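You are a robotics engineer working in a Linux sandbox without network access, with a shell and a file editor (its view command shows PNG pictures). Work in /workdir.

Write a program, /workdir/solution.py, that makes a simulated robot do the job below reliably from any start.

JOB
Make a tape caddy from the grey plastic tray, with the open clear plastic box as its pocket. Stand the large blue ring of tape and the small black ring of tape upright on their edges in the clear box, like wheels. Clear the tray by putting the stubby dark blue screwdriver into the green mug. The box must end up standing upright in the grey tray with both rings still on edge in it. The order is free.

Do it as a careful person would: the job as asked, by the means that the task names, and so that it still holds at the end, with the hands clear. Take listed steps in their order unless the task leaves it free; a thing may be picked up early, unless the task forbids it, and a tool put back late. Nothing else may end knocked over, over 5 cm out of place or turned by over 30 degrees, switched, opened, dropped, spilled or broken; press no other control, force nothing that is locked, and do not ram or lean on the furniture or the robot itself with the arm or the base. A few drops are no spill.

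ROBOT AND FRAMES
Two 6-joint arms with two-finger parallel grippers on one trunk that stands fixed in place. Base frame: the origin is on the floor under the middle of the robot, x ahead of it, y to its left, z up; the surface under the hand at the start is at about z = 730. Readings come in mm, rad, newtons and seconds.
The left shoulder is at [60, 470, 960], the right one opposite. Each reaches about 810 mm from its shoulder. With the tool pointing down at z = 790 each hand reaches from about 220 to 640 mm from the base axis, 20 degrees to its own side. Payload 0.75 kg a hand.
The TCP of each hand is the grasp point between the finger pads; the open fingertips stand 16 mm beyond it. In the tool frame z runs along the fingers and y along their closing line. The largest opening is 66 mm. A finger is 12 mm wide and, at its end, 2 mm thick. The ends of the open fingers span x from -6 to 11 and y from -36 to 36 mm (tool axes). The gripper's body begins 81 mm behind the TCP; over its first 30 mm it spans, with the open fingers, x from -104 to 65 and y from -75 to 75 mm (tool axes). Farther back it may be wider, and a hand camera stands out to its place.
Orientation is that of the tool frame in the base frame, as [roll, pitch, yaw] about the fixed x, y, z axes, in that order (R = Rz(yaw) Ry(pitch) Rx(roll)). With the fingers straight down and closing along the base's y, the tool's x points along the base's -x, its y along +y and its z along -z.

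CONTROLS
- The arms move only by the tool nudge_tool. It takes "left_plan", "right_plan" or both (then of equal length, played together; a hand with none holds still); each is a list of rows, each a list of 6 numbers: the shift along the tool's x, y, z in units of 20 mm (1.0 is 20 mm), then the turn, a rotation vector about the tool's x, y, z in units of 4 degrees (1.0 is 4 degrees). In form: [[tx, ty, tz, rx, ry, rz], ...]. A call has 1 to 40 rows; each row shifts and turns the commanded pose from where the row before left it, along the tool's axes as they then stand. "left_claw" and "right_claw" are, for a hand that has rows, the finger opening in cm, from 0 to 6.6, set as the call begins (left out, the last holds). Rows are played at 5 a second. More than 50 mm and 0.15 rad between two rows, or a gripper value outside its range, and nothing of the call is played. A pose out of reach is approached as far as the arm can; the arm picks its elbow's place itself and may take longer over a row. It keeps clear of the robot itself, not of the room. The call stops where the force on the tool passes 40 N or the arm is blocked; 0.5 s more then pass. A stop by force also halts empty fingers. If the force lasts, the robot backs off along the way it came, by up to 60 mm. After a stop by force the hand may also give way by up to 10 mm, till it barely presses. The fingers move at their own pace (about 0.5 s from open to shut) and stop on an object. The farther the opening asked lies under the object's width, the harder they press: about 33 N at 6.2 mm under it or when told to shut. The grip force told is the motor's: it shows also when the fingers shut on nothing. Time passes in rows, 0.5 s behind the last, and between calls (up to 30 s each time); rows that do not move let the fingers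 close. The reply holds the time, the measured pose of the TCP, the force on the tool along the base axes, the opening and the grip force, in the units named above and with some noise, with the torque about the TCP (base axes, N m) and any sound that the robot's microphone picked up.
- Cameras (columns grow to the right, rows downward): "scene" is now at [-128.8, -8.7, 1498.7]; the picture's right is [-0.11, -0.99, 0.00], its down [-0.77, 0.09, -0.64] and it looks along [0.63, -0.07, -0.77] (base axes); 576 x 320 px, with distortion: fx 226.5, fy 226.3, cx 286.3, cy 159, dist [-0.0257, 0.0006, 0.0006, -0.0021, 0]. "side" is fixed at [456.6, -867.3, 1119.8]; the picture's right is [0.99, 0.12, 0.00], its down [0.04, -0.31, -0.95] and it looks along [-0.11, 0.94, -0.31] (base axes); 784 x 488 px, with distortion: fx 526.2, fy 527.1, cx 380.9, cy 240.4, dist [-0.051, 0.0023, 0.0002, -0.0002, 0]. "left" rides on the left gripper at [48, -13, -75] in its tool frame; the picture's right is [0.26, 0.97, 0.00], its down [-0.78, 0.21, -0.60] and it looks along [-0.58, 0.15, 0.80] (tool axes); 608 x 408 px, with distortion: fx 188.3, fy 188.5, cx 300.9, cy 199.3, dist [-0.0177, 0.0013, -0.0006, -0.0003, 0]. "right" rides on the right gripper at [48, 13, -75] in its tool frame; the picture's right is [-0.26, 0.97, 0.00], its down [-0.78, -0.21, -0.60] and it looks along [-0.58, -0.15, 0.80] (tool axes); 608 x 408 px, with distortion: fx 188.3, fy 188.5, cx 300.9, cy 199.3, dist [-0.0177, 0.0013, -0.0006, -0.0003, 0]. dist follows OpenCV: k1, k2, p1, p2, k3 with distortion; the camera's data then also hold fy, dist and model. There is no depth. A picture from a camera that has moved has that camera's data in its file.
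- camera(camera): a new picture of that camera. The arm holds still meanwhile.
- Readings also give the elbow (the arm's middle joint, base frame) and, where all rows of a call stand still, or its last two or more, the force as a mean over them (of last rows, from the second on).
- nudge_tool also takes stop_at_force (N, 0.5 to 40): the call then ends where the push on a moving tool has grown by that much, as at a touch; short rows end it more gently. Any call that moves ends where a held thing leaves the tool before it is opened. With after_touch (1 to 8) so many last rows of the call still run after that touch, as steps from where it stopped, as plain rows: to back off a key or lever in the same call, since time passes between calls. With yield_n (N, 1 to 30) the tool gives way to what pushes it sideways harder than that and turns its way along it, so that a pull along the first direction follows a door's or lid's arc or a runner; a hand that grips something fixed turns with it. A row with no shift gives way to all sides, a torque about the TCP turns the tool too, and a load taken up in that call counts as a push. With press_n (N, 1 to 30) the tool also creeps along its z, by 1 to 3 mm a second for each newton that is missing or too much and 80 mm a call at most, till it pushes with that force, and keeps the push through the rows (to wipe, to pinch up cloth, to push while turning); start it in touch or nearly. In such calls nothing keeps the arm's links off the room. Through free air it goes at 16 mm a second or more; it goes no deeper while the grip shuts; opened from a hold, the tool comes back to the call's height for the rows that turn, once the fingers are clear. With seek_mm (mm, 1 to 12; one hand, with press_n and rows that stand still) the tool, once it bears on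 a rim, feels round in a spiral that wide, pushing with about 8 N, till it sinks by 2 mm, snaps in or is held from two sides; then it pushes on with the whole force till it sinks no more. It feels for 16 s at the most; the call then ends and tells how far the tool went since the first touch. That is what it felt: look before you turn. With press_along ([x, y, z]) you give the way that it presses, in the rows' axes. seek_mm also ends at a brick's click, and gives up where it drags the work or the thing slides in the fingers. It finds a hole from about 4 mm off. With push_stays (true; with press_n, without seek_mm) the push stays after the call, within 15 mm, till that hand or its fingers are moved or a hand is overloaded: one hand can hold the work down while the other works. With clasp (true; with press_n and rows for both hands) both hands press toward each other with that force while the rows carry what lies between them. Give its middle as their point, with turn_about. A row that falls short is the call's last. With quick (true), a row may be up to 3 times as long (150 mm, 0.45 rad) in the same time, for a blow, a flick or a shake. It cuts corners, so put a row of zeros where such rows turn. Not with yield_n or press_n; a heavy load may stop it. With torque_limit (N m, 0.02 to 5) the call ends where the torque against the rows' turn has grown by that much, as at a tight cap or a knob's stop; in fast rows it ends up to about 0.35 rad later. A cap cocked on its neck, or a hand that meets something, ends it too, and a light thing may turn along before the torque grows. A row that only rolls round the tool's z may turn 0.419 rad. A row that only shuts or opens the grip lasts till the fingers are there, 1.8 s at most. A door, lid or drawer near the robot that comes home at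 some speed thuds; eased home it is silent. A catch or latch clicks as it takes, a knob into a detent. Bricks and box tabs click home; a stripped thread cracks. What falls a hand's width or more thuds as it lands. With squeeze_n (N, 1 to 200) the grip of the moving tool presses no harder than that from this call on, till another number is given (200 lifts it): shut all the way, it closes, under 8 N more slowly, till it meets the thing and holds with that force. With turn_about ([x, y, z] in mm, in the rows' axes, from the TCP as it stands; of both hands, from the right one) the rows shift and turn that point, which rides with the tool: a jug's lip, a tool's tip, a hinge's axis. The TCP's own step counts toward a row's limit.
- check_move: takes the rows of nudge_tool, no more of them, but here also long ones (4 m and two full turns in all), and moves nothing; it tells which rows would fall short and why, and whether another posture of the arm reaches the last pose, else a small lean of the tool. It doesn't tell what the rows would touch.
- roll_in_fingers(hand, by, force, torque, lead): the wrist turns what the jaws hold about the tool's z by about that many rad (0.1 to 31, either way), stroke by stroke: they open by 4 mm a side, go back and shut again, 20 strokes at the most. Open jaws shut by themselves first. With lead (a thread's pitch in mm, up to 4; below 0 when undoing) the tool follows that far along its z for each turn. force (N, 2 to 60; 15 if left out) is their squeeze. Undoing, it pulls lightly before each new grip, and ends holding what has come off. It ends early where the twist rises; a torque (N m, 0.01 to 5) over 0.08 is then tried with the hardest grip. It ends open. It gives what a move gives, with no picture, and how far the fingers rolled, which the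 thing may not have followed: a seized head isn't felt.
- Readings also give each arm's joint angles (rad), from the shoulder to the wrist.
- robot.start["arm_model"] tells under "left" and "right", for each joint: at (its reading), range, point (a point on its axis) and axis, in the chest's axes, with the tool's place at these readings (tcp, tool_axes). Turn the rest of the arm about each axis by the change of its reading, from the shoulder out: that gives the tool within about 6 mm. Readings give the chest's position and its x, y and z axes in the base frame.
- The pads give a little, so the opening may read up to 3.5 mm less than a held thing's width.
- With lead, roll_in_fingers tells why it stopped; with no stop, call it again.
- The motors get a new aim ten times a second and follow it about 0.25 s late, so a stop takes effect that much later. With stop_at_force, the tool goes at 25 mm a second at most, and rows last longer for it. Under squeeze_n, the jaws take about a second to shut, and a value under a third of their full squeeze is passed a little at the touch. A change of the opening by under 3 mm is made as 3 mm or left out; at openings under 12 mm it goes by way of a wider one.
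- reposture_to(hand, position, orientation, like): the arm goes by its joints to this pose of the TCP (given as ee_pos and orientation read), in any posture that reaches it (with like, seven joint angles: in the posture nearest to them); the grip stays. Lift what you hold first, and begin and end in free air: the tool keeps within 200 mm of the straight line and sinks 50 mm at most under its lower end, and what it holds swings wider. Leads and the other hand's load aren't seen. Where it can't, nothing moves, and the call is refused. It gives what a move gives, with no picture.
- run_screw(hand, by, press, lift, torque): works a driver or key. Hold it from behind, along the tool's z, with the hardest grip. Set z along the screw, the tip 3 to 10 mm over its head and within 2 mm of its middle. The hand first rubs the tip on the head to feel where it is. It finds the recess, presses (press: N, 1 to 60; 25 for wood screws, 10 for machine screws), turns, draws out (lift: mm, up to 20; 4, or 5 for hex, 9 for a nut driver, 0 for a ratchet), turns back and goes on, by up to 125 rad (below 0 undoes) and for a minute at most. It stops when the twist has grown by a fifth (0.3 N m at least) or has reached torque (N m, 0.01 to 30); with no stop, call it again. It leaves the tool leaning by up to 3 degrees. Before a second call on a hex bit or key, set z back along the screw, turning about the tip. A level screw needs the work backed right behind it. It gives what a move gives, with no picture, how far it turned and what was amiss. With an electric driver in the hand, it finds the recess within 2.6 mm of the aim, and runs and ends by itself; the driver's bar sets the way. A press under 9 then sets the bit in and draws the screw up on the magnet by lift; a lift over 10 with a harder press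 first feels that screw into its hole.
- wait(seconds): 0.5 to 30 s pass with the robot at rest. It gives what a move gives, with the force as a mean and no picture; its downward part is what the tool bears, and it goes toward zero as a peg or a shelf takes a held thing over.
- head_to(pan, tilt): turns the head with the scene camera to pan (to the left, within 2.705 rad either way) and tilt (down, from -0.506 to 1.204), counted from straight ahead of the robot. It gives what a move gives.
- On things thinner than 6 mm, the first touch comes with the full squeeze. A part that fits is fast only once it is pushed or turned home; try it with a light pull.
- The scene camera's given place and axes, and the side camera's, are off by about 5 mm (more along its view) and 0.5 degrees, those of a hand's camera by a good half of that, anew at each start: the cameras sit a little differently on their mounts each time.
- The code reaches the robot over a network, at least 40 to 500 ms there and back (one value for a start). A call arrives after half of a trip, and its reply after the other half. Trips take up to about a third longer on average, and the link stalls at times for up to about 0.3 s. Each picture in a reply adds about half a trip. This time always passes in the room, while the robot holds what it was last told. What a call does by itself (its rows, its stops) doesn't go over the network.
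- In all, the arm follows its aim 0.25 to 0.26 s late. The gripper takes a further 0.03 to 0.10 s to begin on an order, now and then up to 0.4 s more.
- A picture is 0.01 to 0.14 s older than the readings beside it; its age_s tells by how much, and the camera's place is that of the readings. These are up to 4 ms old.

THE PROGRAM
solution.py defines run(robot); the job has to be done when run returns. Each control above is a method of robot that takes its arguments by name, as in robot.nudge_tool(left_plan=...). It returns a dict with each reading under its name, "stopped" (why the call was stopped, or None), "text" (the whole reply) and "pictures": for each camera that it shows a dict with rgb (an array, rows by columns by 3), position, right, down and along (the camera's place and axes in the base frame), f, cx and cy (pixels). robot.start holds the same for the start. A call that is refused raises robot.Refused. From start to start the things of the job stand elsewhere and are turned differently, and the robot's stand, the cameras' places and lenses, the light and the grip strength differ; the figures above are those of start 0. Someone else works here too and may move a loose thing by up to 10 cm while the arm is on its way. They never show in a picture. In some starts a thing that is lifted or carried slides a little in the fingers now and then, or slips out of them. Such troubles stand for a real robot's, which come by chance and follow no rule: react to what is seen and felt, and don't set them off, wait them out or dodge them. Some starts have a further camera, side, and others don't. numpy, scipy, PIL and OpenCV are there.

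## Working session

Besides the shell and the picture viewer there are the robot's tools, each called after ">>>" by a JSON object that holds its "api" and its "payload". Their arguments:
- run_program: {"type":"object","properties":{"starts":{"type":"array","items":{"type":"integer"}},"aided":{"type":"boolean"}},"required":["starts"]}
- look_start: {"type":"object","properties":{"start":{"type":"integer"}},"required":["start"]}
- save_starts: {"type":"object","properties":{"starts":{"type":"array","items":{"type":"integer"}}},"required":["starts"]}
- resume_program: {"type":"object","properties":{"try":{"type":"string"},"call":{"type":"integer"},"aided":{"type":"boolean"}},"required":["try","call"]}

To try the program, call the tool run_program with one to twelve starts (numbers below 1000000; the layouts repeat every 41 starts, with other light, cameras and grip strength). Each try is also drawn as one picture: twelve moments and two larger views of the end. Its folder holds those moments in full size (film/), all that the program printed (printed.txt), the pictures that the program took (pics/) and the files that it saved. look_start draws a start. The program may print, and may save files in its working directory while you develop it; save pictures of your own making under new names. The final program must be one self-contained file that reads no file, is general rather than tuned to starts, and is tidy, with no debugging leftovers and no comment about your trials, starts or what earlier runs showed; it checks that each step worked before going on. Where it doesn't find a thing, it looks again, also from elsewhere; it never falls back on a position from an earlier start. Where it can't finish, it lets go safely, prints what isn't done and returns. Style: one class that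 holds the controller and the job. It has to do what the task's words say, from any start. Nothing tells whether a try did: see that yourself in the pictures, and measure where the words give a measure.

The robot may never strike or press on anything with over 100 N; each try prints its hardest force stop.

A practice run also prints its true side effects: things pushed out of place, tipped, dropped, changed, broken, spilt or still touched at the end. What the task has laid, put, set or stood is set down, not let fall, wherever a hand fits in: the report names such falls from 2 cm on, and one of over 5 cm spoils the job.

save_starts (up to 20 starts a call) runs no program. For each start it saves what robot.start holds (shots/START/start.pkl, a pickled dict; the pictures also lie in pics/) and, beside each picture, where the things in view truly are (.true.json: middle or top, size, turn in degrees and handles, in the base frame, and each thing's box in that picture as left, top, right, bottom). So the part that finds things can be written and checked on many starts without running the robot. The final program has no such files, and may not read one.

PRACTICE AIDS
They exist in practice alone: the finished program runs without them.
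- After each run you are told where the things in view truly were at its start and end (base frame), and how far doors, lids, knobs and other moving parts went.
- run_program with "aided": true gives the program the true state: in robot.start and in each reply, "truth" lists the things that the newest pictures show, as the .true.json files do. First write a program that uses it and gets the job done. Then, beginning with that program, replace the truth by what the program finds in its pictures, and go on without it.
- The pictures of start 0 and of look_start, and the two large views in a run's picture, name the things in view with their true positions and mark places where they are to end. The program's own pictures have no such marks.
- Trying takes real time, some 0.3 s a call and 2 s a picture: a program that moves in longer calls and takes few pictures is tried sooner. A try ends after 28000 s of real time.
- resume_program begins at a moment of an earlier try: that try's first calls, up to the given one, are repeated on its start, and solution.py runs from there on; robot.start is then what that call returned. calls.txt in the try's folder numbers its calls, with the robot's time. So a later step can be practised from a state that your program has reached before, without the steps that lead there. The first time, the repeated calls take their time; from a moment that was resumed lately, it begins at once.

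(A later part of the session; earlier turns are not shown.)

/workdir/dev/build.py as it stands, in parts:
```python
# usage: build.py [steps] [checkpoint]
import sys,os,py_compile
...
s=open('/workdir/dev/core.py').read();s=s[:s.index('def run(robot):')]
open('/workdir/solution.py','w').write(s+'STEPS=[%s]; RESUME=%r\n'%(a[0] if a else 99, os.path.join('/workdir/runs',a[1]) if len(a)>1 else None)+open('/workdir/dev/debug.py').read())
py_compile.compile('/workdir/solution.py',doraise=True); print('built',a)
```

View /workdir/dev/m.png

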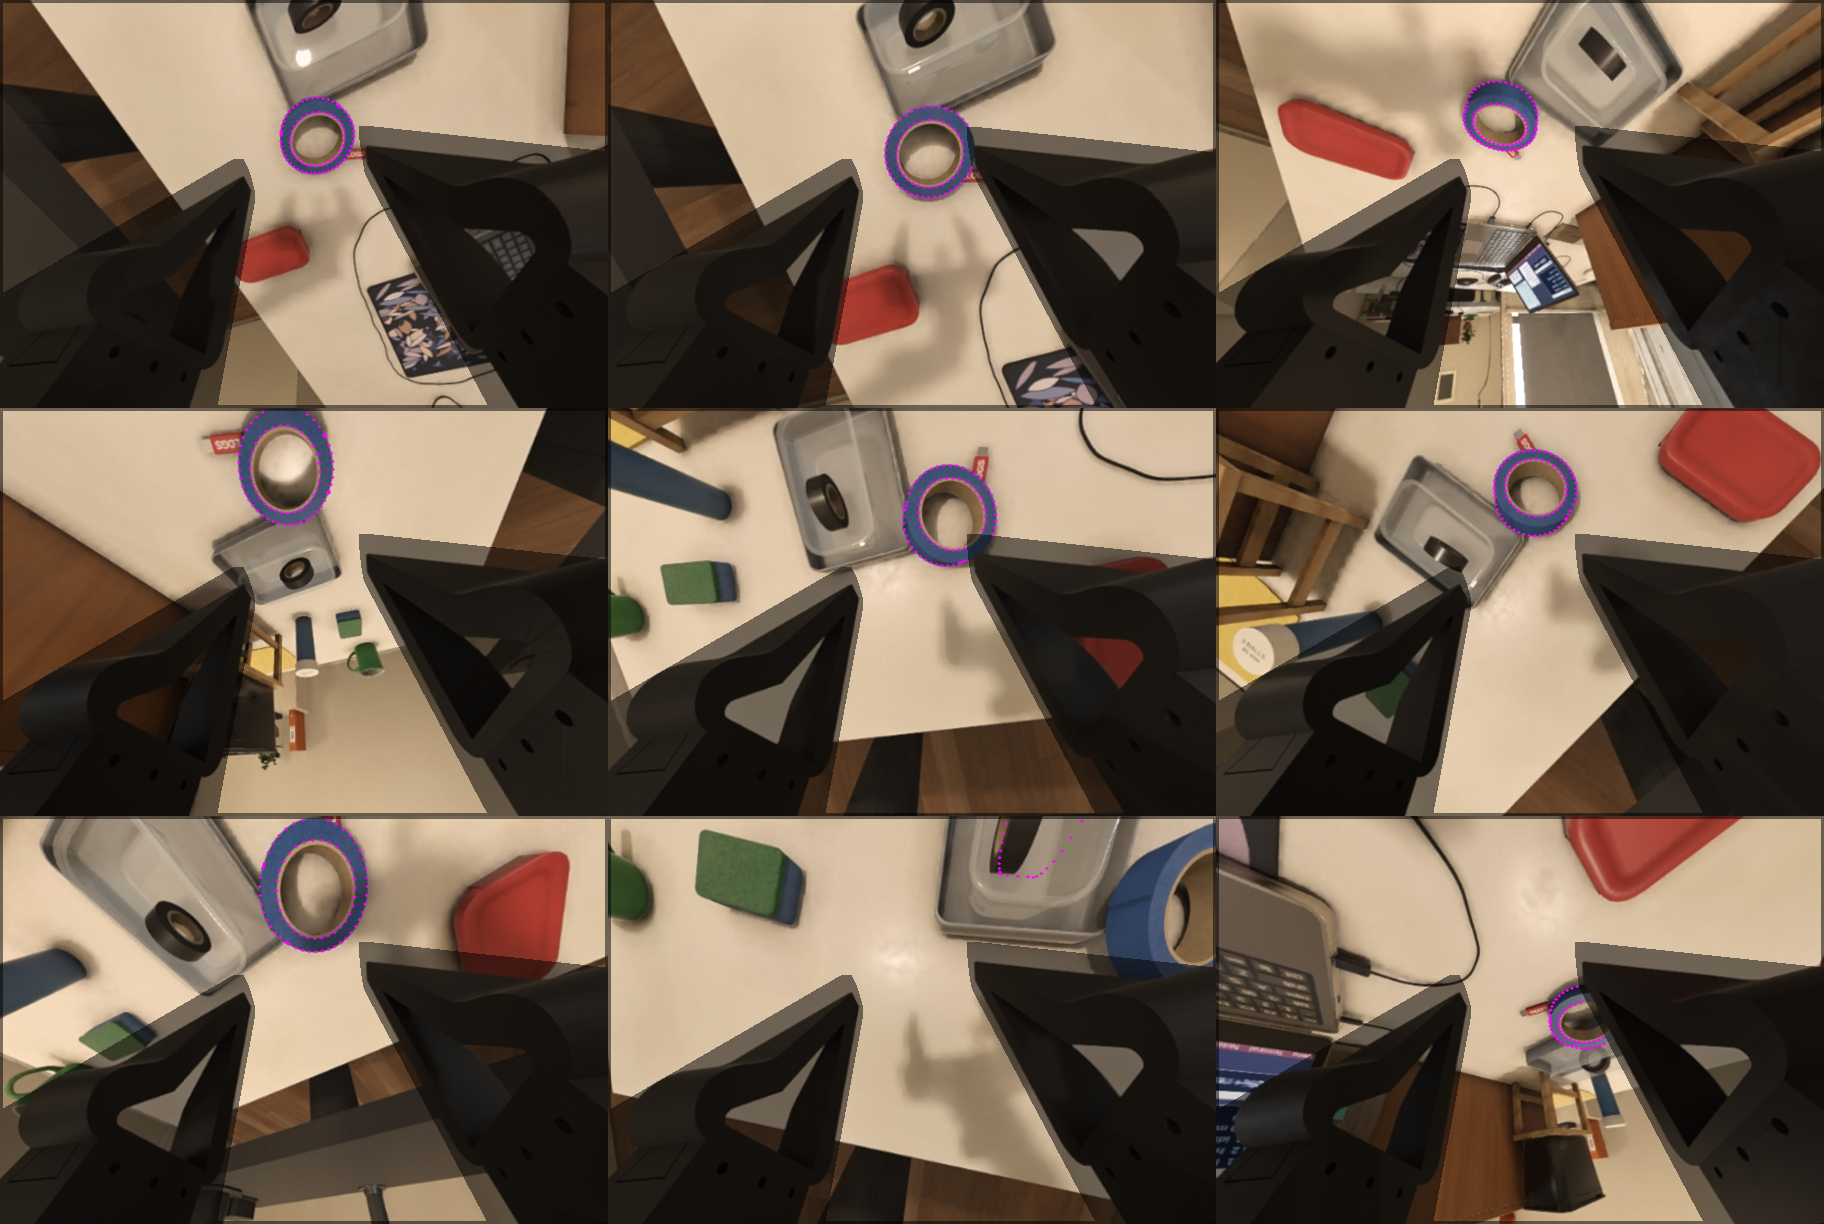

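```bash
cd /workdir/dev; python3 - <<'E'
s=open('build.py').read()
s=s.replace("'STEPS=[%s]; RESUME=%r\\n'%(","'DROP=%s\\n'%os.environ.get('DROP','None')+'STEPS=[%s]; RESUME=%r\\n'%(")
open('build.py','w').write(s)
E
cat build.py; awk 'length>120{print FILENAME": "FNR}' core.py; DROP="(1,['blue ring','black ring'],2)" python3 build.py; grep -n '^DROP' ../solution.py
```

```text
# usage: build.py [steps] [checkpoint]
import sys,os,py_compile
a=sys.argv[1:]
s=open('/workdir/dev/core.py').read();s=s[:s.index('def run(robot):')]
open('/workdir/solution.py','w').write(s+'DROP=%s\n'%os.environ.get('DROP','None')+'STEPS=[%s]; RESUME=%r\n'%(a[0] if a else 99, os.path.join('/workdir/runs',a[1]) if len(a)>1 else None)+open('/workdir/dev/debug.py').read())
py_compile.compile('/workdir/solution.py',doraise=True); print('built',a)
built []
1260:DROP=(1,['blue ring','black ring'],2)
```

>>> {"api": "run_program", "payload": {"starts": [71,72,73,74,75,76,77,78], "aided": true}}

```text
start 71: the program ran to its end; ended at 831 s after 297 calls; force stops 0; side effects: none; picture: runs/039_start71/film.png
truly, at the start (base frame, mm): masking tape middle [437.0, 145.0, 742.0], turned 18.0 degrees; spares box top [356.0, -170.0, 734.0], turned 149.0 degrees; insulating tape middle [516.0, -272.0, 739.0], turned 83.0 degrees; stubby screwdriver middle [660.0, -150.0, 750.0], turned 180.0 degrees; mug middle [599.0, 325.0, 777.0], turned -5.0 degrees; spares box middle [356.0, -170.0, 760.0], turned 149.0 degrees; ball tray top [660.0, -150.0, 734.0], turned -90.0 degrees; sponge middle [595.0, 130.0, 746.0]; ball tube cap middle [710.0, 70.0, 868.0], turned 180.0 degrees; ball tube middle [710.0, 70.0, 797.0], turned 180.0 degrees; lid middle [400.0, -450.0,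 748.0], turned 180.0 degrees
truly, at the end (base frame, mm): masking tape middle [461.0, -177.0, 786.0], turned 30.0 degrees; spares box top [614.0, -452.0, 738.0], turned -84.0 degrees; insulating tape middle [618.0, -498.0, 766.0], turned -5.0 degrees; stubby screwdriver middle [587.0, 331.0, 783.0], turned 51.0 degrees; mug middle [599.0, 325.0, 777.0], turned -5.0 degrees; spares box middle [614.0, -454.0, 765.0], turned -84.0 degrees; ball tray top [652.0, -133.0, 734.0], turned -85.0 degrees; lid middle [400.0, -450.0, 748.0], turned 180.0 degrees
truly, parts that move: top pedestal drawer slides from 0 (shut) to 455 (open) mm: 0 at the start, 0 to 0 on the way, 0 at the end; space bar slides from 0 (shut) to 1 (open) mm: -0 at the start, -0 to -0 on the way, -0 at the end; laptop lid turns from 0 (shut) to 135 (open) degrees: 122.3 at the start, 122.3 to 122.3 on the way, 122.3 at the end
the box has moved
test drop of the black ring
the blue ring slipped out of the fingers
something is in the way of the black ring
the grip missed the black ring
there is no way to move the black ring
not done: the box is not seen to stand in the tray
not done: the blue ring is not seen to stand in the box

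start 72: the program ran to its end; ended at 535 s after 202 calls; force stops 0; side effects: none; picture: runs/039_start72/film.png
truly, at the start (base frame, mm): masking tape middle [400.0, 12.0, 742.0], turned 171.0 degrees; spares box top [419.0, -229.0, 734.0], turned -91.0 degrees; insulating tape middle [529.0, -357.0, 739.0], turned 71.0 degrees; stubby screwdriver middle [660.0, -200.0, 750.0], turned -180.0 degrees; mug middle [546.0, 246.0, 777.0], turned 110.0 degrees; spares box middle [419.0, -229.0, 760.0], turned -91.0 degrees; ball tray top [660.0, -200.0, 734.0], turned -90.0 degrees; lid middle [400.0, -500.0, 748.0], turned -180.0 degrees; sponge middle [595.0, 80.0, 746.0]
truly, at the end (base frame, mm): masking tape middle [668.0, -185.0, 794.0], turned 179.0 degrees; spares box top [657.0, -197.0, 738.0], turned -1.0 degrees; insulating tape middle [686.0, -213.0, 769.0], turned 1.0 degrees; stubby screwdriver middle [555.0, 237.0, 784.0], turned 50.0 degrees; mug middle [546.0, 246.0, 777.0], turned 110.0 degrees; spares box middle [657.0, -197.0, 764.0], turned -1.0 degrees; ball tray top [659.0, -200.0, 734.0], turned -90.0 degrees; lid middle [400.0, -500.0, 748.0], turned -180.0 degrees
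truly, parts that move: top pedestal drawer slides from 0 (shut) to 455 (open) mm: 0 at the start, 0 to 0 on the way, 0 at the end
test drop of the black ring
test drop of the blue ring

start 73: the program ran to its end; ended at 878 s after 311 calls; force stops 0; side effects: usb stick was pushed out of place; picture: runs/039_start73/film.png
truly, at the start (base frame, mm): masking tape middle [283.0, 66.0, 742.0], turned -81.0 degrees; spares box top [297.0, -146.0, 734.0], turned 171.0 degrees; insulating tape middle [508.0, -304.0, 739.0], turned -76.0 degrees; stubby screwdriver middle [610.0, -50.0, 750.0], turned -180.0 degrees; mug middle [441.0, 411.0, 777.0], turned -144.0 degrees; spares box middle [297.0, -146.0, 760.0], turned 171.0 degrees; ball tray top [610.0, -50.0, 734.0], turned -90.0 degrees; lid middle [350.0, -350.0, 748.0], turned -180.0 degrees; usb stick middle [586.0, -225.0, 734.0], turned -110.0 degrees; ball tray middle [610.0, -50.0, 746.0], turned -90.0 degrees; ball tube cap middle [660.0, 170.0, 868.0], turned -180.0 degrees; sponge middle [545.0, 230.0, 746.0]
truly, at the end (base frame, mm): masking tape middle [607.0, -62.0, 794.0], turned 175.0 degrees; spares box top [607.0, -45.0, 738.0], turned -5.0 degrees; insulating tape middle [603.0, -32.0, 768.0], turned 0.0 degrees; stubby screwdriver middle [453.0, 430.0, 784.0], turned 119.0 degrees; mug middle [441.0, 411.0, 777.0], turned -144.0 degrees; spares box middle [607.0, -45.0, 764.0], turned -5.0 degrees; ball tray top [611.0, -50.0, 734.0], turned -90.0 degrees; lid middle [350.0, -350.0, 748.0], turned -180.0 degrees
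truly, parts that move: space bar slides from 0 (shut) to 1 (open) mm: -0 at the start, -0 to -0 on the way, -0 at the end
test drop of the black ring
there is no way to set the blue ring down
there is no way to set the blue ring down
test drop of the blue ring

start 74: the program ran to its end; ended at 695 s after 257 calls; force stops 0; side effects: none; picture: runs/039_start74/film.png
truly, at the start (base frame, mm): masking tape middle [291.0, -9.0, 742.0], turned 160.0 degrees; spares box top [334.0, -230.0, 734.0], turned 49.0 degrees; insulating tape middle [499.0, -295.0, 739.0], turned -60.0 degrees; stubby screwdriver middle [610.0, -150.0, 750.0], turned 180.0 degrees; mug middle [582.0, 328.0, 777.0], turned -141.0 degrees; spares box middle [334.0, -230.0, 760.0], turned 49.0 degrees; ball tray top [610.0, -150.0, 734.0], turned -90.0 degrees; sponge middle [545.0, 130.0, 746.0]; ball tube cap middle [660.0, 70.0, 868.0], turned 180.0 degrees; ball tube middle [660.0, 70.0, 797.0], turned 180.0 degrees; lid middle [350.0, -450.0, 748.0], turned 180.0 degrees; usb stick middle [586.0, -325.0, 734.0], turned -110.0 degrees; ball tray middle [610.0, -150.0, 746.0], turned -90.0 degrees
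truly, at the end (base frame, mm): masking tape middle [612.0, -163.0, 792.0], turned 177.0 degrees; spares box top [607.0, -149.0, 738.0], turned 178.0 degrees; insulating tape middle [647.0, -142.0, 768.0], turned -5.0 degrees; stubby screwdriver middle [602.0, 345.0, 783.0], turned 53.0 degrees; mug middle [583.0, 328.0, 777.0], turned -141.0 degrees; spares box middle [607.0, -149.0, 764.0], turned 178.0 degrees; ball tray top [612.0, -153.0, 734.0], turned -88.0 degrees; lid middle [350.0, -450.0, 748.0], turned 180.0 degrees
the box is not where it was
test drop of the black ring
test drop of the blue ring

start 75: the program ran to its end; ended at 1091 s after 398 calls; force stops 0; side effects: none; picture: runs/039_start75/film.png
truly, at the start (base frame, mm): masking tape middle [498.0, -22.0, 742.0], turned 96.0 degrees; spares box top [396.0, -321.0, 734.0], turned -31.0 degrees; insulating tape middle [578.0, -406.0, 739.0], turned -101.0 degrees; stubby screwdriver middle [710.0, -250.0, 750.0], turned 180.0 degrees; mug middle [607.0, 231.0, 777.0], turned 157.0 degrees; spares box middle [396.0, -321.0, 760.0], turned -31.0 degrees; ball tray top [710.0, -250.0, 734.0], turned -90.0 degrees; sponge middle [645.0, 30.0, 746.0]; lid middle [450.0, -550.0, 748.0], turned 180.0 degrees; ball tube cap middle [760.0, -30.0, 868.0], turned 180.0 degrees
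truly, at the end (base frame, mm): masking tape middle [692.0, -262.0, 792.0], turned -180.0 degrees; spares box top [699.0, -245.0, 738.0], turned 0.0 degrees; insulating tape middle [698.0, -235.0, 768.0], turned 3.0 degrees; stubby screwdriver middle [632.0, 229.0, 784.0], turned 36.0 degrees; mug middle [606.0, 229.0, 777.0], turned 159.0 degrees; spares box middle [699.0, -245.0, 764.0], turned 0.0 degrees; ball tray top [711.0, -252.0, 734.0], turned -90.0 degrees; lid middle [450.0, -550.0, 748.0], turned 180.0 degrees
truly, parts that move: top pedestal drawer slides from 0 (shut) to 455 (open) mm: 0 at the start, 0 to 0 on the way, 0 at the end; middle pedestal drawer slides from 0 (shut) to 455 (open) mm: 0 at the start, 0 to 0 on the way, 0 at the end
something is in the way of the black ring
test drop of the black ring
test drop of the blue ring
the box is not where it was

start 76: the program ran to its end; ended at 561 s after 221 calls; force stops 0; side effects: none; picture: runs/039_start76/film.png
truly, at the start (base frame, mm): masking tape middle [331.0, -57.0, 742.0], turned -78.0 degrees; spares box top [356.0, -213.0, 734.0], turned -159.0 degrees; insulating tape middle [492.0, -432.0, 739.0], turned -30.0 degrees; stubby screwdriver middle [610.0, -200.0, 750.0], turned 180.0 degrees; mug middle [572.0, 251.0, 777.0], turned -21.0 degrees; spares box middle [356.0, -213.0, 760.0], turned -159.0 degrees; ball tray top [610.0, -200.0, 734.0], turned -90.0 degrees; sponge middle [545.0, 80.0, 746.0]; ball tube cap middle [660.0, 20.0, 868.0], turned 180.0 degrees; lid middle [350.0, -500.0, 748.0], turned 180.0 degrees; usb stick middle [586.0, -375.0, 734.0], turned -110.0 degrees; ball tube middle [660.0, 20.0, 797.0], turned 180.0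 degrees; ball tray middle [610.0, -200.0, 746.0], turned -90.0 degrees
truly, at the end (base frame, mm): masking tape middle [613.0, -217.0, 792.0], turned -175.0 degrees; spares box top [604.0, -200.0, 738.0], turned 3.0 degrees; insulating tape middle [612.0, -195.0, 768.0], turned 5.0 degrees; stubby screwdriver middle [561.0, 266.0, 784.0], turned 51.0 degrees; mug middle [572.0, 251.0, 777.0], turned -21.0 degrees; spares box middle [604.0, -200.0, 764.0], turned 3.0 degrees; ball tray top [609.0, -201.0, 734.0], turned -90.0 degrees; lid middle [350.0, -500.0, 748.0], turned 180.0 degrees
truly, parts that move: glue gun trigger slides from 0 (shut) to 7 (open) mm: -0 at the start, -0 to -0 on the way, -0 at the end; space bar slides from 0 (shut) to 1 (open) mm: -0 at the start, -0 to -0 on the way, -0 at the end
the grip missed the box
test drop of the black ring
test drop of the blue ring

start 77: the program ran to its end; ended at 991 s after 368 calls; force stops 0; side effects: none; picture: runs/039_start77/film.png
truly, at the start (base frame, mm): masking tape middle [355.0, 111.0, 742.0], turned -20.0 degrees; spares box top [279.0, -247.0, 734.0], turned 94.0 degrees; insulating tape middle [507.0, -363.0, 739.0], turned -72.0 degrees; stubby screwdriver middle [610.0, -150.0, 750.0], turned 180.0 degrees; mug middle [587.0, 264.0, 777.0], turned -24.0 degrees; spares box middle [279.0, -247.0, 760.0], turned 94.0 degrees; ball tray top [610.0, -150.0, 734.0], turned -90.0 degrees; lid middle [350.0, -450.0, 748.0], turned 180.0 degrees; sponge middle [545.0, 130.0, 746.0]; ball tube cap middle [660.0, 70.0, 868.0], turned 180.0 degrees; usb stick middle [586.0, -325.0, 734.0], turned -110.0 degrees; ball tube middle [660.0, 70.0, 797.0], turned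 180.0 degrees; ball tray middle [610.0, -150.0, 746.0], turned -90.0 degrees; gamepad plug middle [673.0, -561.0, 742.0], turned 13.0 degrees
truly, at the end (base frame, mm): masking tape middle [606.0, -158.0, 792.0], turned 174.0 degrees; spares box top [606.0, -148.0, 738.0], turned -8.0 degrees; insulating tape middle [431.0, -102.0, 761.0], turned -135.0 degrees; stubby screwdriver middle [578.0, 271.0, 783.0], turned 37.0 degrees; mug middle [587.0, 263.0, 777.0], turned -24.0 degrees; spares box middle [606.0, -148.0, 764.0], turned -8.0 degrees; ball tray top [613.0, -150.0, 734.0], turned -90.0 degrees; lid middle [350.0, -450.0, 748.0], turned 180.0 degrees
truly, parts that move: top pedestal drawer slides from 0 (shut) to 455 (open) mm: 0 at the start, 0 to 0 on the way, 0 at the end; middle pedestal drawer slides from 0 (shut) to 455 (open) mm: 0 at the start, 0 to 0 on the way, 0 at the end; space bar slides from 0 (shut) to 1 (open) mm: -0 at the start, -0 to -0 on the way, -0 at the end
test drop of the black ring
something is in the way of the black ring
something is in the way of the black ring
something is in the way of the black ring
something is in the way of the black ring
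test drop of the blue ring
not done: the black ring is not seen to stand in the box

start 78: the program ran to its end; ended at 612 s after 240 calls; force stops 0; side effects: none; picture: runs/039_start78/film.png
truly, at the start (base frame, mm): masking tape middle [359.0, 99.0, 742.0], turned 47.0 degrees; spares box top [367.0, -239.0, 734.0], turned 59.0 degrees; insulating tape middle [515.0, -398.0, 739.0], turned 110.0 degrees; stubby screwdriver middle [610.0, -150.0, 750.0], turned 180.0 degrees; mug middle [527.0, 318.0, 777.0], turned -145.0 degrees; spares box middle [367.0, -239.0, 760.0], turned 59.0 degrees; ball tray top [610.0, -150.0, 734.0], turned -90.0 degrees; ball tube cap middle [660.0, 70.0, 868.0], turned 180.0 degrees; sponge middle [545.0, 130.0, 746.0]; ball tube middle [660.0, 70.0, 797.0], turned 180.0 degrees; ball tray middle [610.0, -150.0, 746.0], turned -90.0 degrees
truly, at the end (base frame, mm): masking tape middle [604.0, -160.0, 794.0], turned -2.0 degrees; spares box top [604.0, -146.0, 738.0], turned 177.0 degrees; insulating tape middle [638.0, -133.0, 769.0], turned -6.0 degrees; stubby screwdriver middle [549.0, 335.0, 784.0], turned 27.0 degrees; mug middle [527.0, 318.0, 777.0], turned -145.0 degrees; spares box middle [604.0, -146.0, 764.0], turned 177.0 degrees; ball tray top [614.0, -148.0, 734.0], turned -90.0 degrees; lid middle [350.0, -450.0, 748.0], turned 180.0 degrees
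truly, parts that move: space bar slides from 0 (shut) to 1 (open) mm: -0 at the start, -0 to -0 on the way, -0 at the end
test drop of the black ring
test drop of the blue ring
```

```bash
cd /workdir/runs; grep -v '  glide\|  fingers' 039_start71/log.txt | sed -n '/DROPPED/,$p' | cut -c1-210 | head -120
```

```text
136 DROPPED black ring
136 PLACE FAILED test drop of the black ring
136 FAILED test drop of the black ring
136 STEP black ring
138   travel r [ 585.8 -150.4  864. ] az-0 tilt30 xz0.5 err [ 0.3 -0.   0.3] q [  37   55   54  -22   48 -131] rows 41 w 65.9
139 look r ['box']  tra 0.94/0.7 (bla 0.02/1.0) [bla?45 0.48/1.0] [bla?130 0.98/1.0] bla* 0.98/1.0 [box?45 0.69/0.8] box 0.71/0.8
139      est [ 660.6 -150.4  734.2] z-axis 158.9 0.0 x-yaw -2.5 | true [659.0, -147.0, 764.0] -3.0 0 [734.0, 795.0]
139 STEP blue ring
139 PLAN blue ring left table hold 1 cost 1.08 [395.6 165.4 749.7] az-108 tilt32 xz0.5 cpu 46
141   travel r [ 280. -500. 1080.] az0 tilt0 xz-0.0 err [-0.4  0.2 -4.5] q [ -7 -14 101   1  93  -7] rows 42 w 65.9
142   travel l [411.2 213.3 830.3] az-108 tilt32 xz0.5 err [ 2.9 -0.9  0.9] q [-21  39  93 -44  54 -65] rows 19 w 65.5
143 look l ['blu']  blu* 1.00/0.9
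143      est [438.4 144.  742.6] z-axis 128.2 0.1 x-yaw -2.5 | true [437.0, 145.0, 742.0] 18.0 0 [730.0, 755.0]
145 look l ['blu']  blu* 1.00/0.8
145      est [438.4 144.3 742.6] z-axis 146.1 0.1 x-yaw -2.5 | true [437.0, 145.0, 742.0] 18.0 0 [730.0, 755.0]
150 look l []  HELD 0.99/0.6 n1 rot[ 1.6 -0.  -1.2] sh[-3.   2.  -1.6] w18.7
150      est [440.5 150.4 778.4] z-axis -175.6 1.4 x-yaw 73.7 | true [439.0, 151.0, 778.0] 24.0 1 [765.0, 791.0]
152   travel l [444.9  28.  818.7] az-88 tilt58 xz-0.8 err [ 1.9  0.4 -2.6] q [-34  56  78 -92  43 127] rows 48 w 18.7
153 look l []  HELD 0.94/0.6 n1 rot[-0.  -0.   0.2] sh[-0.  -0.1  0.5] w18.7 tra~ 0.69/0.8 (bla 0.53/1.0) box~ 0.57/0.6
153      est [402.1  20.8 812. ] z-axis 90.2 89.9 x-yaw -159.3 | true [402.0, 21.0, 812.0] -179.0 90 [733.0, 891.0]
160 look l ['blu']  tra~ 0.89/0.7 blu~ 0.97/0.8 (bla 0.30/0.5) box~ 0.61/0.5
160      est [399.2  19.2 785.8] z-axis 89.8 90.0 x-yaw -0.2 | true [402.0, 21.0, 784.0] -179.0 90 [705.0, 863.0]
161 STEP blue ring
162   travel l [350.1  19.2 969.3] az-0 tilt15 xz0.3 err [-0.7  0.6 -0.2] q [-61  44  50  10  81 119] rows 27 w 65.5
163 look l ['blu']  [blu?45 0.75/1.0] blu* 0.75/1.0
163      est [402.7  20.5 785.8] z-axis 89.2 90.0 x-yaw -2.9 | true [402.0, 21.0, 784.0] -179.0 90 [705.0, 863.0]
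163 PLAN blue ring right final hold 0 cost 0.19 [384.5  20.8 833.9] az-1 tilt24 xz-0.4 cpu 55
165   travel l [ 280.  440. 1080.] az0 tilt0 xz-0.0 err [ 1.3 -2.8 -2.2] q [ -6 -14 100  -4  95  -5] rows 41 w 65.5
166   travel r [345.9  21.3 920.7] az-1 tilt24 xz-0.4 err [ 3.  -1.3 -0.2] q [ 67  52  48 -22  72  73] rows 28 w 65.9
167 look r ['blu']  tra~ 0.86/0.6 blu* 0.96/1.0 bla~ 0.85/1.0 mug~ 1.00/0.4 box~ 0.86/0.5
167      est [403.6  18.3 785.8] z-axis 89.0 90.2 x-yaw 45.5 | true [402.0, 21.0, 784.0] -179.0 90 [705.0, 863.0]
170 look r ['blu']  tra~ 0.88/0.5 blu* 0.88/1.0 bla~ 0.96/1.0 box~ 0.67/0.4
170      est [403.4  17.5 785.7] z-axis 88.6 90.2 x-yaw 32.4 | true [402.0, 21.0, 784.0] -179.0 90 [705.0, 863.0]
175 look r []  HELD 1.00/0.6 n43 rot[ 2.5 15.6 -0.3] sh[ 3.2  0.4 20.6] w24.6 mug~ 0.92/0.8
175      est [392.2  16.  800.3] z-axis -92.0 87.6 x-yaw -17.1 | true [392.0, 20.0, 798.0] 177.0 91 [721.0, 875.0]
177 PLACE FAILED the blue ring slipped out of the fingers
177 FAILED the blue ring slipped out of the fingers
177 STEP blue ring
178   travel r [ 586.7 -151.3  864. ] az-0 tilt30 xz0.5 err [-1.5  2.8  8.8] q [  37   54   55  -23   47 -130] rows 5 w 65.9
179 look r ['box']  tra 0.66/0.7 (blu 0.08/1.0) [blu?45 0.32/0.9] [blu?130 0.30/0.9] (box 0.21/0.8) [box?45 0.31/0.9] [box?130 0.38/0.7] [box?310 0.32/0.9]
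179      est [ 661.7 -151.3  734.1] z-axis 47.7 0.1 x-yaw -2.8 | true [646.0, -142.0, 764.0] -3.0 0 [734.0, 795.0]
181   travel r [ 614.2 -233.6  898.7] az60 tilt30 xz0.5 err [ 1.5  2.3 21. ] q [ 17  49  55  27  53 125] rows 70 w 65.9
182 look r ['box']  tra 0.75/1.0 (blu 0.23/1.0) [blu?45 0.32/0.9] [blu?130 0.30/1.0] (box 0.29/0.9) [box?45 0.48/0.9] [box?130 0.48/0.9] [box?310 0.57/0.7] box* 0.57/0.7
182      est [ 571.9 -453.6  730. ] z-axis -17.4 0.0 x-yaw 49.3 | true [646.0, -142.0, 764.0] -3.0 0 [734.0, 795.0]
183   travel r [ 582.8 -219.4  958.3] az40 tilt30 xz0.5 err [-1.   1.8 13.2] q [ 23  38  64  13  48 158] rows 5 w 65.9
184 look r ['blu']  tra 0.72/1.0 (blu 0.23/1.0) [blu?45 0.36/1.0] [blu?130 0.35/1.0] [blu?310 0.37/1.0] mug~ 0.69/0.4
184      est [ 655.5 -158.4  793.8] z-axis 81.6 90.0 x-yaw -8.4 | true [626.0, -137.0, 815.0] -17.0 62 [749.0, 880.0]
185   travel r [ 602.5 -250.2  899.9] az60 tilt45 xz0.7 err [ 0.6  1.5 11.5] q [12 44 73 54 41 97] rows 6 w 65.9
186 look r ['blu']  tra 0.84/0.8 (blu 0.24/1.0) [blu?45 0.37/1.0] [blu?130 0.36/1.0] [blu?310 0.36/1.0]
186      est [ 655.5 -158.4  793.8] z-axis 81.6 90.0 x-yaw -8.4 | true [626.0, -137.0, 815.0] -17.0 62 [749.0, 880.0]
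188   travel r [ 560.5 -158.4  958.3] az-0 tilt30 xz0.5 err [ 0.4 -1.   2.9] q [  38   44   55  -20   57 -133] rows 71 w 65.9
189 look r ['blu']  tra 0.84/0.9 (blu 0.22/1.0) [blu?45 0.36/1.0] [blu?130 0.36/1.0] [blu?310 0.36/1.0] mug~ 0.58/0.8 (box 0.18/0.6)
189      est [ 655.5 -158.4  793.8] z-axis 81.6 90.0 x-yaw -8.4 | true [626.0, -137.0, 815.0] -17.0 62 [749.0, 880.0]
191   travel r [ 280. -500. 1080.] az0 tilt0 xz-0.0 err [-2.6 -2.1 -0.8] q [ -9 -15 101   2  93  -8] rows 42 w 65.9
192 look s ['blu']  tra~ 0.98/0.9 (blu 0.42/1.0) [blu?45 0.60/1.0] [blu?130 0.58/1.0] [blu?310 0.58/1.0] (bla 0.67/0.6) mug~ 0.61/1.0 (box -0.00/1.0)
192      est [ 655.5 -158.4  793.8] z-axis 81.6 90.0 x-yaw -8.4 | true [626.0, -137.0, 815.0] -17.0 62 [749.0, 880.0]
194   travel r [ 549.5 -158.4  899.9] az-0 tilt45 xz0.7 err [ 1.2 -0.3  5.6] q [  42   42   76  -51   36 -101] rows 42 w 65.9
195 look r ['blu']  tra 0.72/0.8 blu*^ 1.00/1.0 (box 0.18/0.3)
195      est [ 627.2 -140.   816.9] z-axis 66.3 117.9 x-yaw -40.6 | true [626.0, -137.0, 815.0] -17.0 62 [749.0, 880.0]
195 PLAN blue ring right table hold 1 cost 0.52 [ 582.7 -124.   826.2] az66 tilt30 xz-0.5 cpu 76
196   travel r [ 563.5 -167.6  908.4] az66 tilt30 xz-0.5 err [-2.8 -0.5 -1.6] q [ 25  47  61  26  51 -54] rows 30 w 65.9
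197 look r ['blu']  tra 0.92/0.5 blu*^ 0.93/0.9
197      est [ 626.8 -140.6  816.7] z-axis 65.7 118.2 x-yaw -42.9 | true [626.0, -137.0, 815.0] -17.0 62 [749.0, 880.0]
200 look r ['blu']  tra 0.87/0.5 blu*^ 0.91/0.8
200      est [ 626.8 -140.7  816.8] z-axis 66.1 118.1 x-yaw -42.1 | true [626.0, -137.0, 815.0] -17.0 62 [749.0, 880.0]
208 look r []  HELD 0.99/0.5 n1 rot[ 1.9  4.1 -1.6] sh[-5.1  1.5 -3.4] w16.8 tra 0.93/0.4
208      est [ 628.2 -138.1  863.4] z-axis -115.5 58.3 x-yaw 70.5 | true [628.0, -134.0, 861.0] -13.0 58 [792.0, 930.0]
209   travel r [ 423.6 -207.6  818.7] az122 tilt62 xz-0.9 err [-0.5  2.4  0.5] q [  14   58   77   60   82 -135] rows 26 w 16.8
210 look r []  HELD 0.97/0.5 n1 rot[-0.1 -0.   0.6] sh[-0.4  0.1  0.1] w16.8
210      est [ 459.8 -177.3  815.7] z-axis -60.0 90.0 x-yaw 25.6 | true [461.0, -174.0, 814.0] 30.0 90 [743.0, 886.0]
217 look r ['blu']  (tra 0.48/0.4) blu~ 1.00/0.9
217      est [ 461.4 -179.1  785.8] z-axis -60.0 90.0 x-yaw -150.0 | true [461.0, -177.0, 786.0] 30.0 90 [714.0, 858.0]
218 STEP blue ring
219   travel r [ 423.9 -114.2  915.7] az-60 tilt30 xz0.5 err [3.  2.1 3.6] q [ 55  55  45 -26  93 -63] rows 29 w 65.9
220 look r ['blu']  tra 0.95/0.9 blu* 0.82/1.0 bla* 1.00/1.0
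220      est [ 461.8 -181.1  785.8] z-axis -60.2 90.0 x-yaw -150.9 | true [461.0, -177.0, 786.0] 30.0 90 [714.0, 858.0]
220 STEP box
220 STEP black ring
220 PLAN black ring right table hold 0 cost 2.34 [ 674.2 -160.5  787.3] az46 tilt48 xz-0.7 cpu 89
221   travel r [ 624.9 -211.   850.8] az46 tilt48 xz-0.7 err [ 0.2 -0.8  3.2] q [ 18  51  74  66  22 -80] rows 28 w 65.9
222 look r ['bla']  tra 0.83/0.6 bla* 0.87/1.0 mug~ 0.88/0.7
222      est [ 686.6 -141.   765. ] z-axis -43.5 90.1 x-yaw 95.3 | true [681.0, -141.0, 769.0] 45.0 90 [725.0, 813.0]
227 look r ['bla']  tra 0.81/0.5 [bla?45 0.85/1.0] bla* 0.78/1.0 mug~ 0.78/0.7
227      est [ 687.6 -141.2  765. ] z-axis -43.6 90.0 x-yaw 61.1 | true [681.0, -141.0, 769.0] 45.0 90 [725.0, 813.0]
233 FAILED something is in the way of the black ring
234 STEP black ring
235   travel r [ 592.6 -141.2  929.6] az-0 tilt30 xz0.5 err [ 2.5 -2.3  2.5] q [  37   54   43  -20   59 -134] rows 34 w 65.9
236 look r ['bla']  tra 1.00/0.8 blu 0.79/1.0 bla 1.00/1.0 (box 0.20/0.3)
236      est [ 683.5 -148.2  765.2] z-axis -43.7 90.1 x-yaw 69.6 | true [681.0, -147.0, 769.0] 47.0 90 [731.0, 807.0]
236 PLAN black ring right table hold 0 cost 2.29 [ 669.7 -162.7  787.5] az46 tilt36 xz0.6 cpu 92
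238   travel r [ 631.1 -203.1  864.3] az46 tilt36 xz0.6 err [-3.  -1.5 -8.8] q [ 20  54  60  27  36 138] rows 74 w 65.9
239 look r ['bla']  tra 0.96/0.8 bla* 0.95/1.0
239      est [ 683.7 -149.2  765.1] z-axis -43.5 89.9 x-yaw 15.3 | true [681.0, -147.0, 769.0] 47.0 90 [731.0, 807.0]
242 look r ['bla']  tra 0.83/0.7 bla* 0.97/1.0
242      est [ 681.6 -150.2  765.3] z-axis -43.5 89.8 x-yaw 8.1 | true [681.0, -147.0, 769.0] 47.0 90 [731.0, 807.0]
247 FAILED the grip missed the black ring
248 STEP black ring
249   travel r [ 634.1 -232.5  929.8] az60 tilt30 xz0.5 err [-1.  -0.4  0.6] q [ 16  54  44  24  61 129] rows 5 w 65.5
250 look r ['bla']  tra 0.57/0.9 (bla 0.25/1.0) [bla?45 0.90/1.0] bla* 0.90/1.0 (box 0.15/0.9) [box?45 0.45/0.6] [box?130 0.43/0.6]
250      est [647.5 -96.6 765. ] z-axis 15.6 90.0 x-yaw -6.7 | true [645.0, -96.0, 768.0] 106.0 90 [730.0, 806.0]
250 FAILED there is no way to move the black ring
250 STEP black ring
251   travel r [ 580.6 -405.2  913.5] az-100 tilt15 xz-0.3 err [-2.5 -0.5 -0. ] q [ 12  53  45 -12  88 114] rows 12 w 65.5
252 look r ['box']  (box 0.15/1.0) [box?45 0.00/0.0] [box?130 0.24/0.7] [box?310 0.24/0.7]
252      est [ 572.1 -453.6  730. ] z-axis -13.4 0.0 x-yaw 49.3 | true [626.0, -129.0, 764.0] 51.0 0 [734.0, 795.0]
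253   travel r [ 524.6 -535.9  894.5] az60 tilt30 xz0.5 err [-1.   1.8 -1.8] q [-21  36  84  37  60  81] rows 11 w 65.5
254 look r ['box']  blu~ 1.00/0.4 (box 0.13/0.9) [box?45 0.00/0.0] [box?130 0.27/0.6] [box?310 0.25/0.6]
254      est [ 572.2 -453.5  730. ] z-axis -13.2 0.0 x-yaw 49.3 | true [626.0, -129.0, 764.0] 51.0 0 [734.0, 795.0]
256   travel r [ 514.7 -405.3  859.9] az-40 tilt30 xz0.5 err [2.9 0.7 3.2] q [ 19  32  96 -39  41 -92] rows 61 w 65.5
257 look r ['box']  blu 1.00/0.4 (box 0.11/0.9) [box?45 0.00/0.0] [box?130 0.00/0.0] [box?310 0.00/0.0]
257      est [ 572.2 -453.5  730. ] z-axis -24.5 0.0 x-yaw 49.3 | true [626.0, -129.0, 764.0] 51.0 0 [734.0, 795.0]
258   travel r [ 280. -500. 1080.] az0 tilt0 xz-0.0 err [-2.  -0.3 -2.9] q [ -8 -15 101   2  94  -8] rows 33 w 65.5
259 look s ['box']  tra~ 1.00/0.7 blu~ 0.62/1.0 bla~ 0.94/1.0 mug~ 0.62/1.0 (box -0.04/1.0) [box?45 0.00/0.0] [box?130 0.00/0.0] [box?310 0.75/0.6] box* 0.75/0.6
259      est [ 629.  -133.7  734. ] z-axis 177.0 0.0 x-yaw 50.4 | true [626.0, -129.0, 764.0] 51.0 0 [734.0, 795.0]
260   travel r [ 539.8 -101.2  898.5] az-20 tilt30 xz0.5 err [ 3.  -0.6  4.4] q [  46   59   39  -28   70 -106] rows 37 w 65.5
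261 look r ['box']  (tra 0.22/0.7) [tra?45 0.92/0.8] tra* 0.92/0.8 bla 0.95/1.0 [box?45 0.70/0.9] box 0.77/0.9
261      est [ 628.1 -132.2  734.1] z-axis -69.6 0.0 x-yaw 51.2 | true [626.0, -129.0, 764.0] 51.0 0 [734.0, 795.0]
261 STEP blue ring
261 STEP box
261 PLAN box right table hold 0 cost 4.90 [ 638.3 -181.4  783.9] az66 tilt35 xz0.6 cpu 115
```

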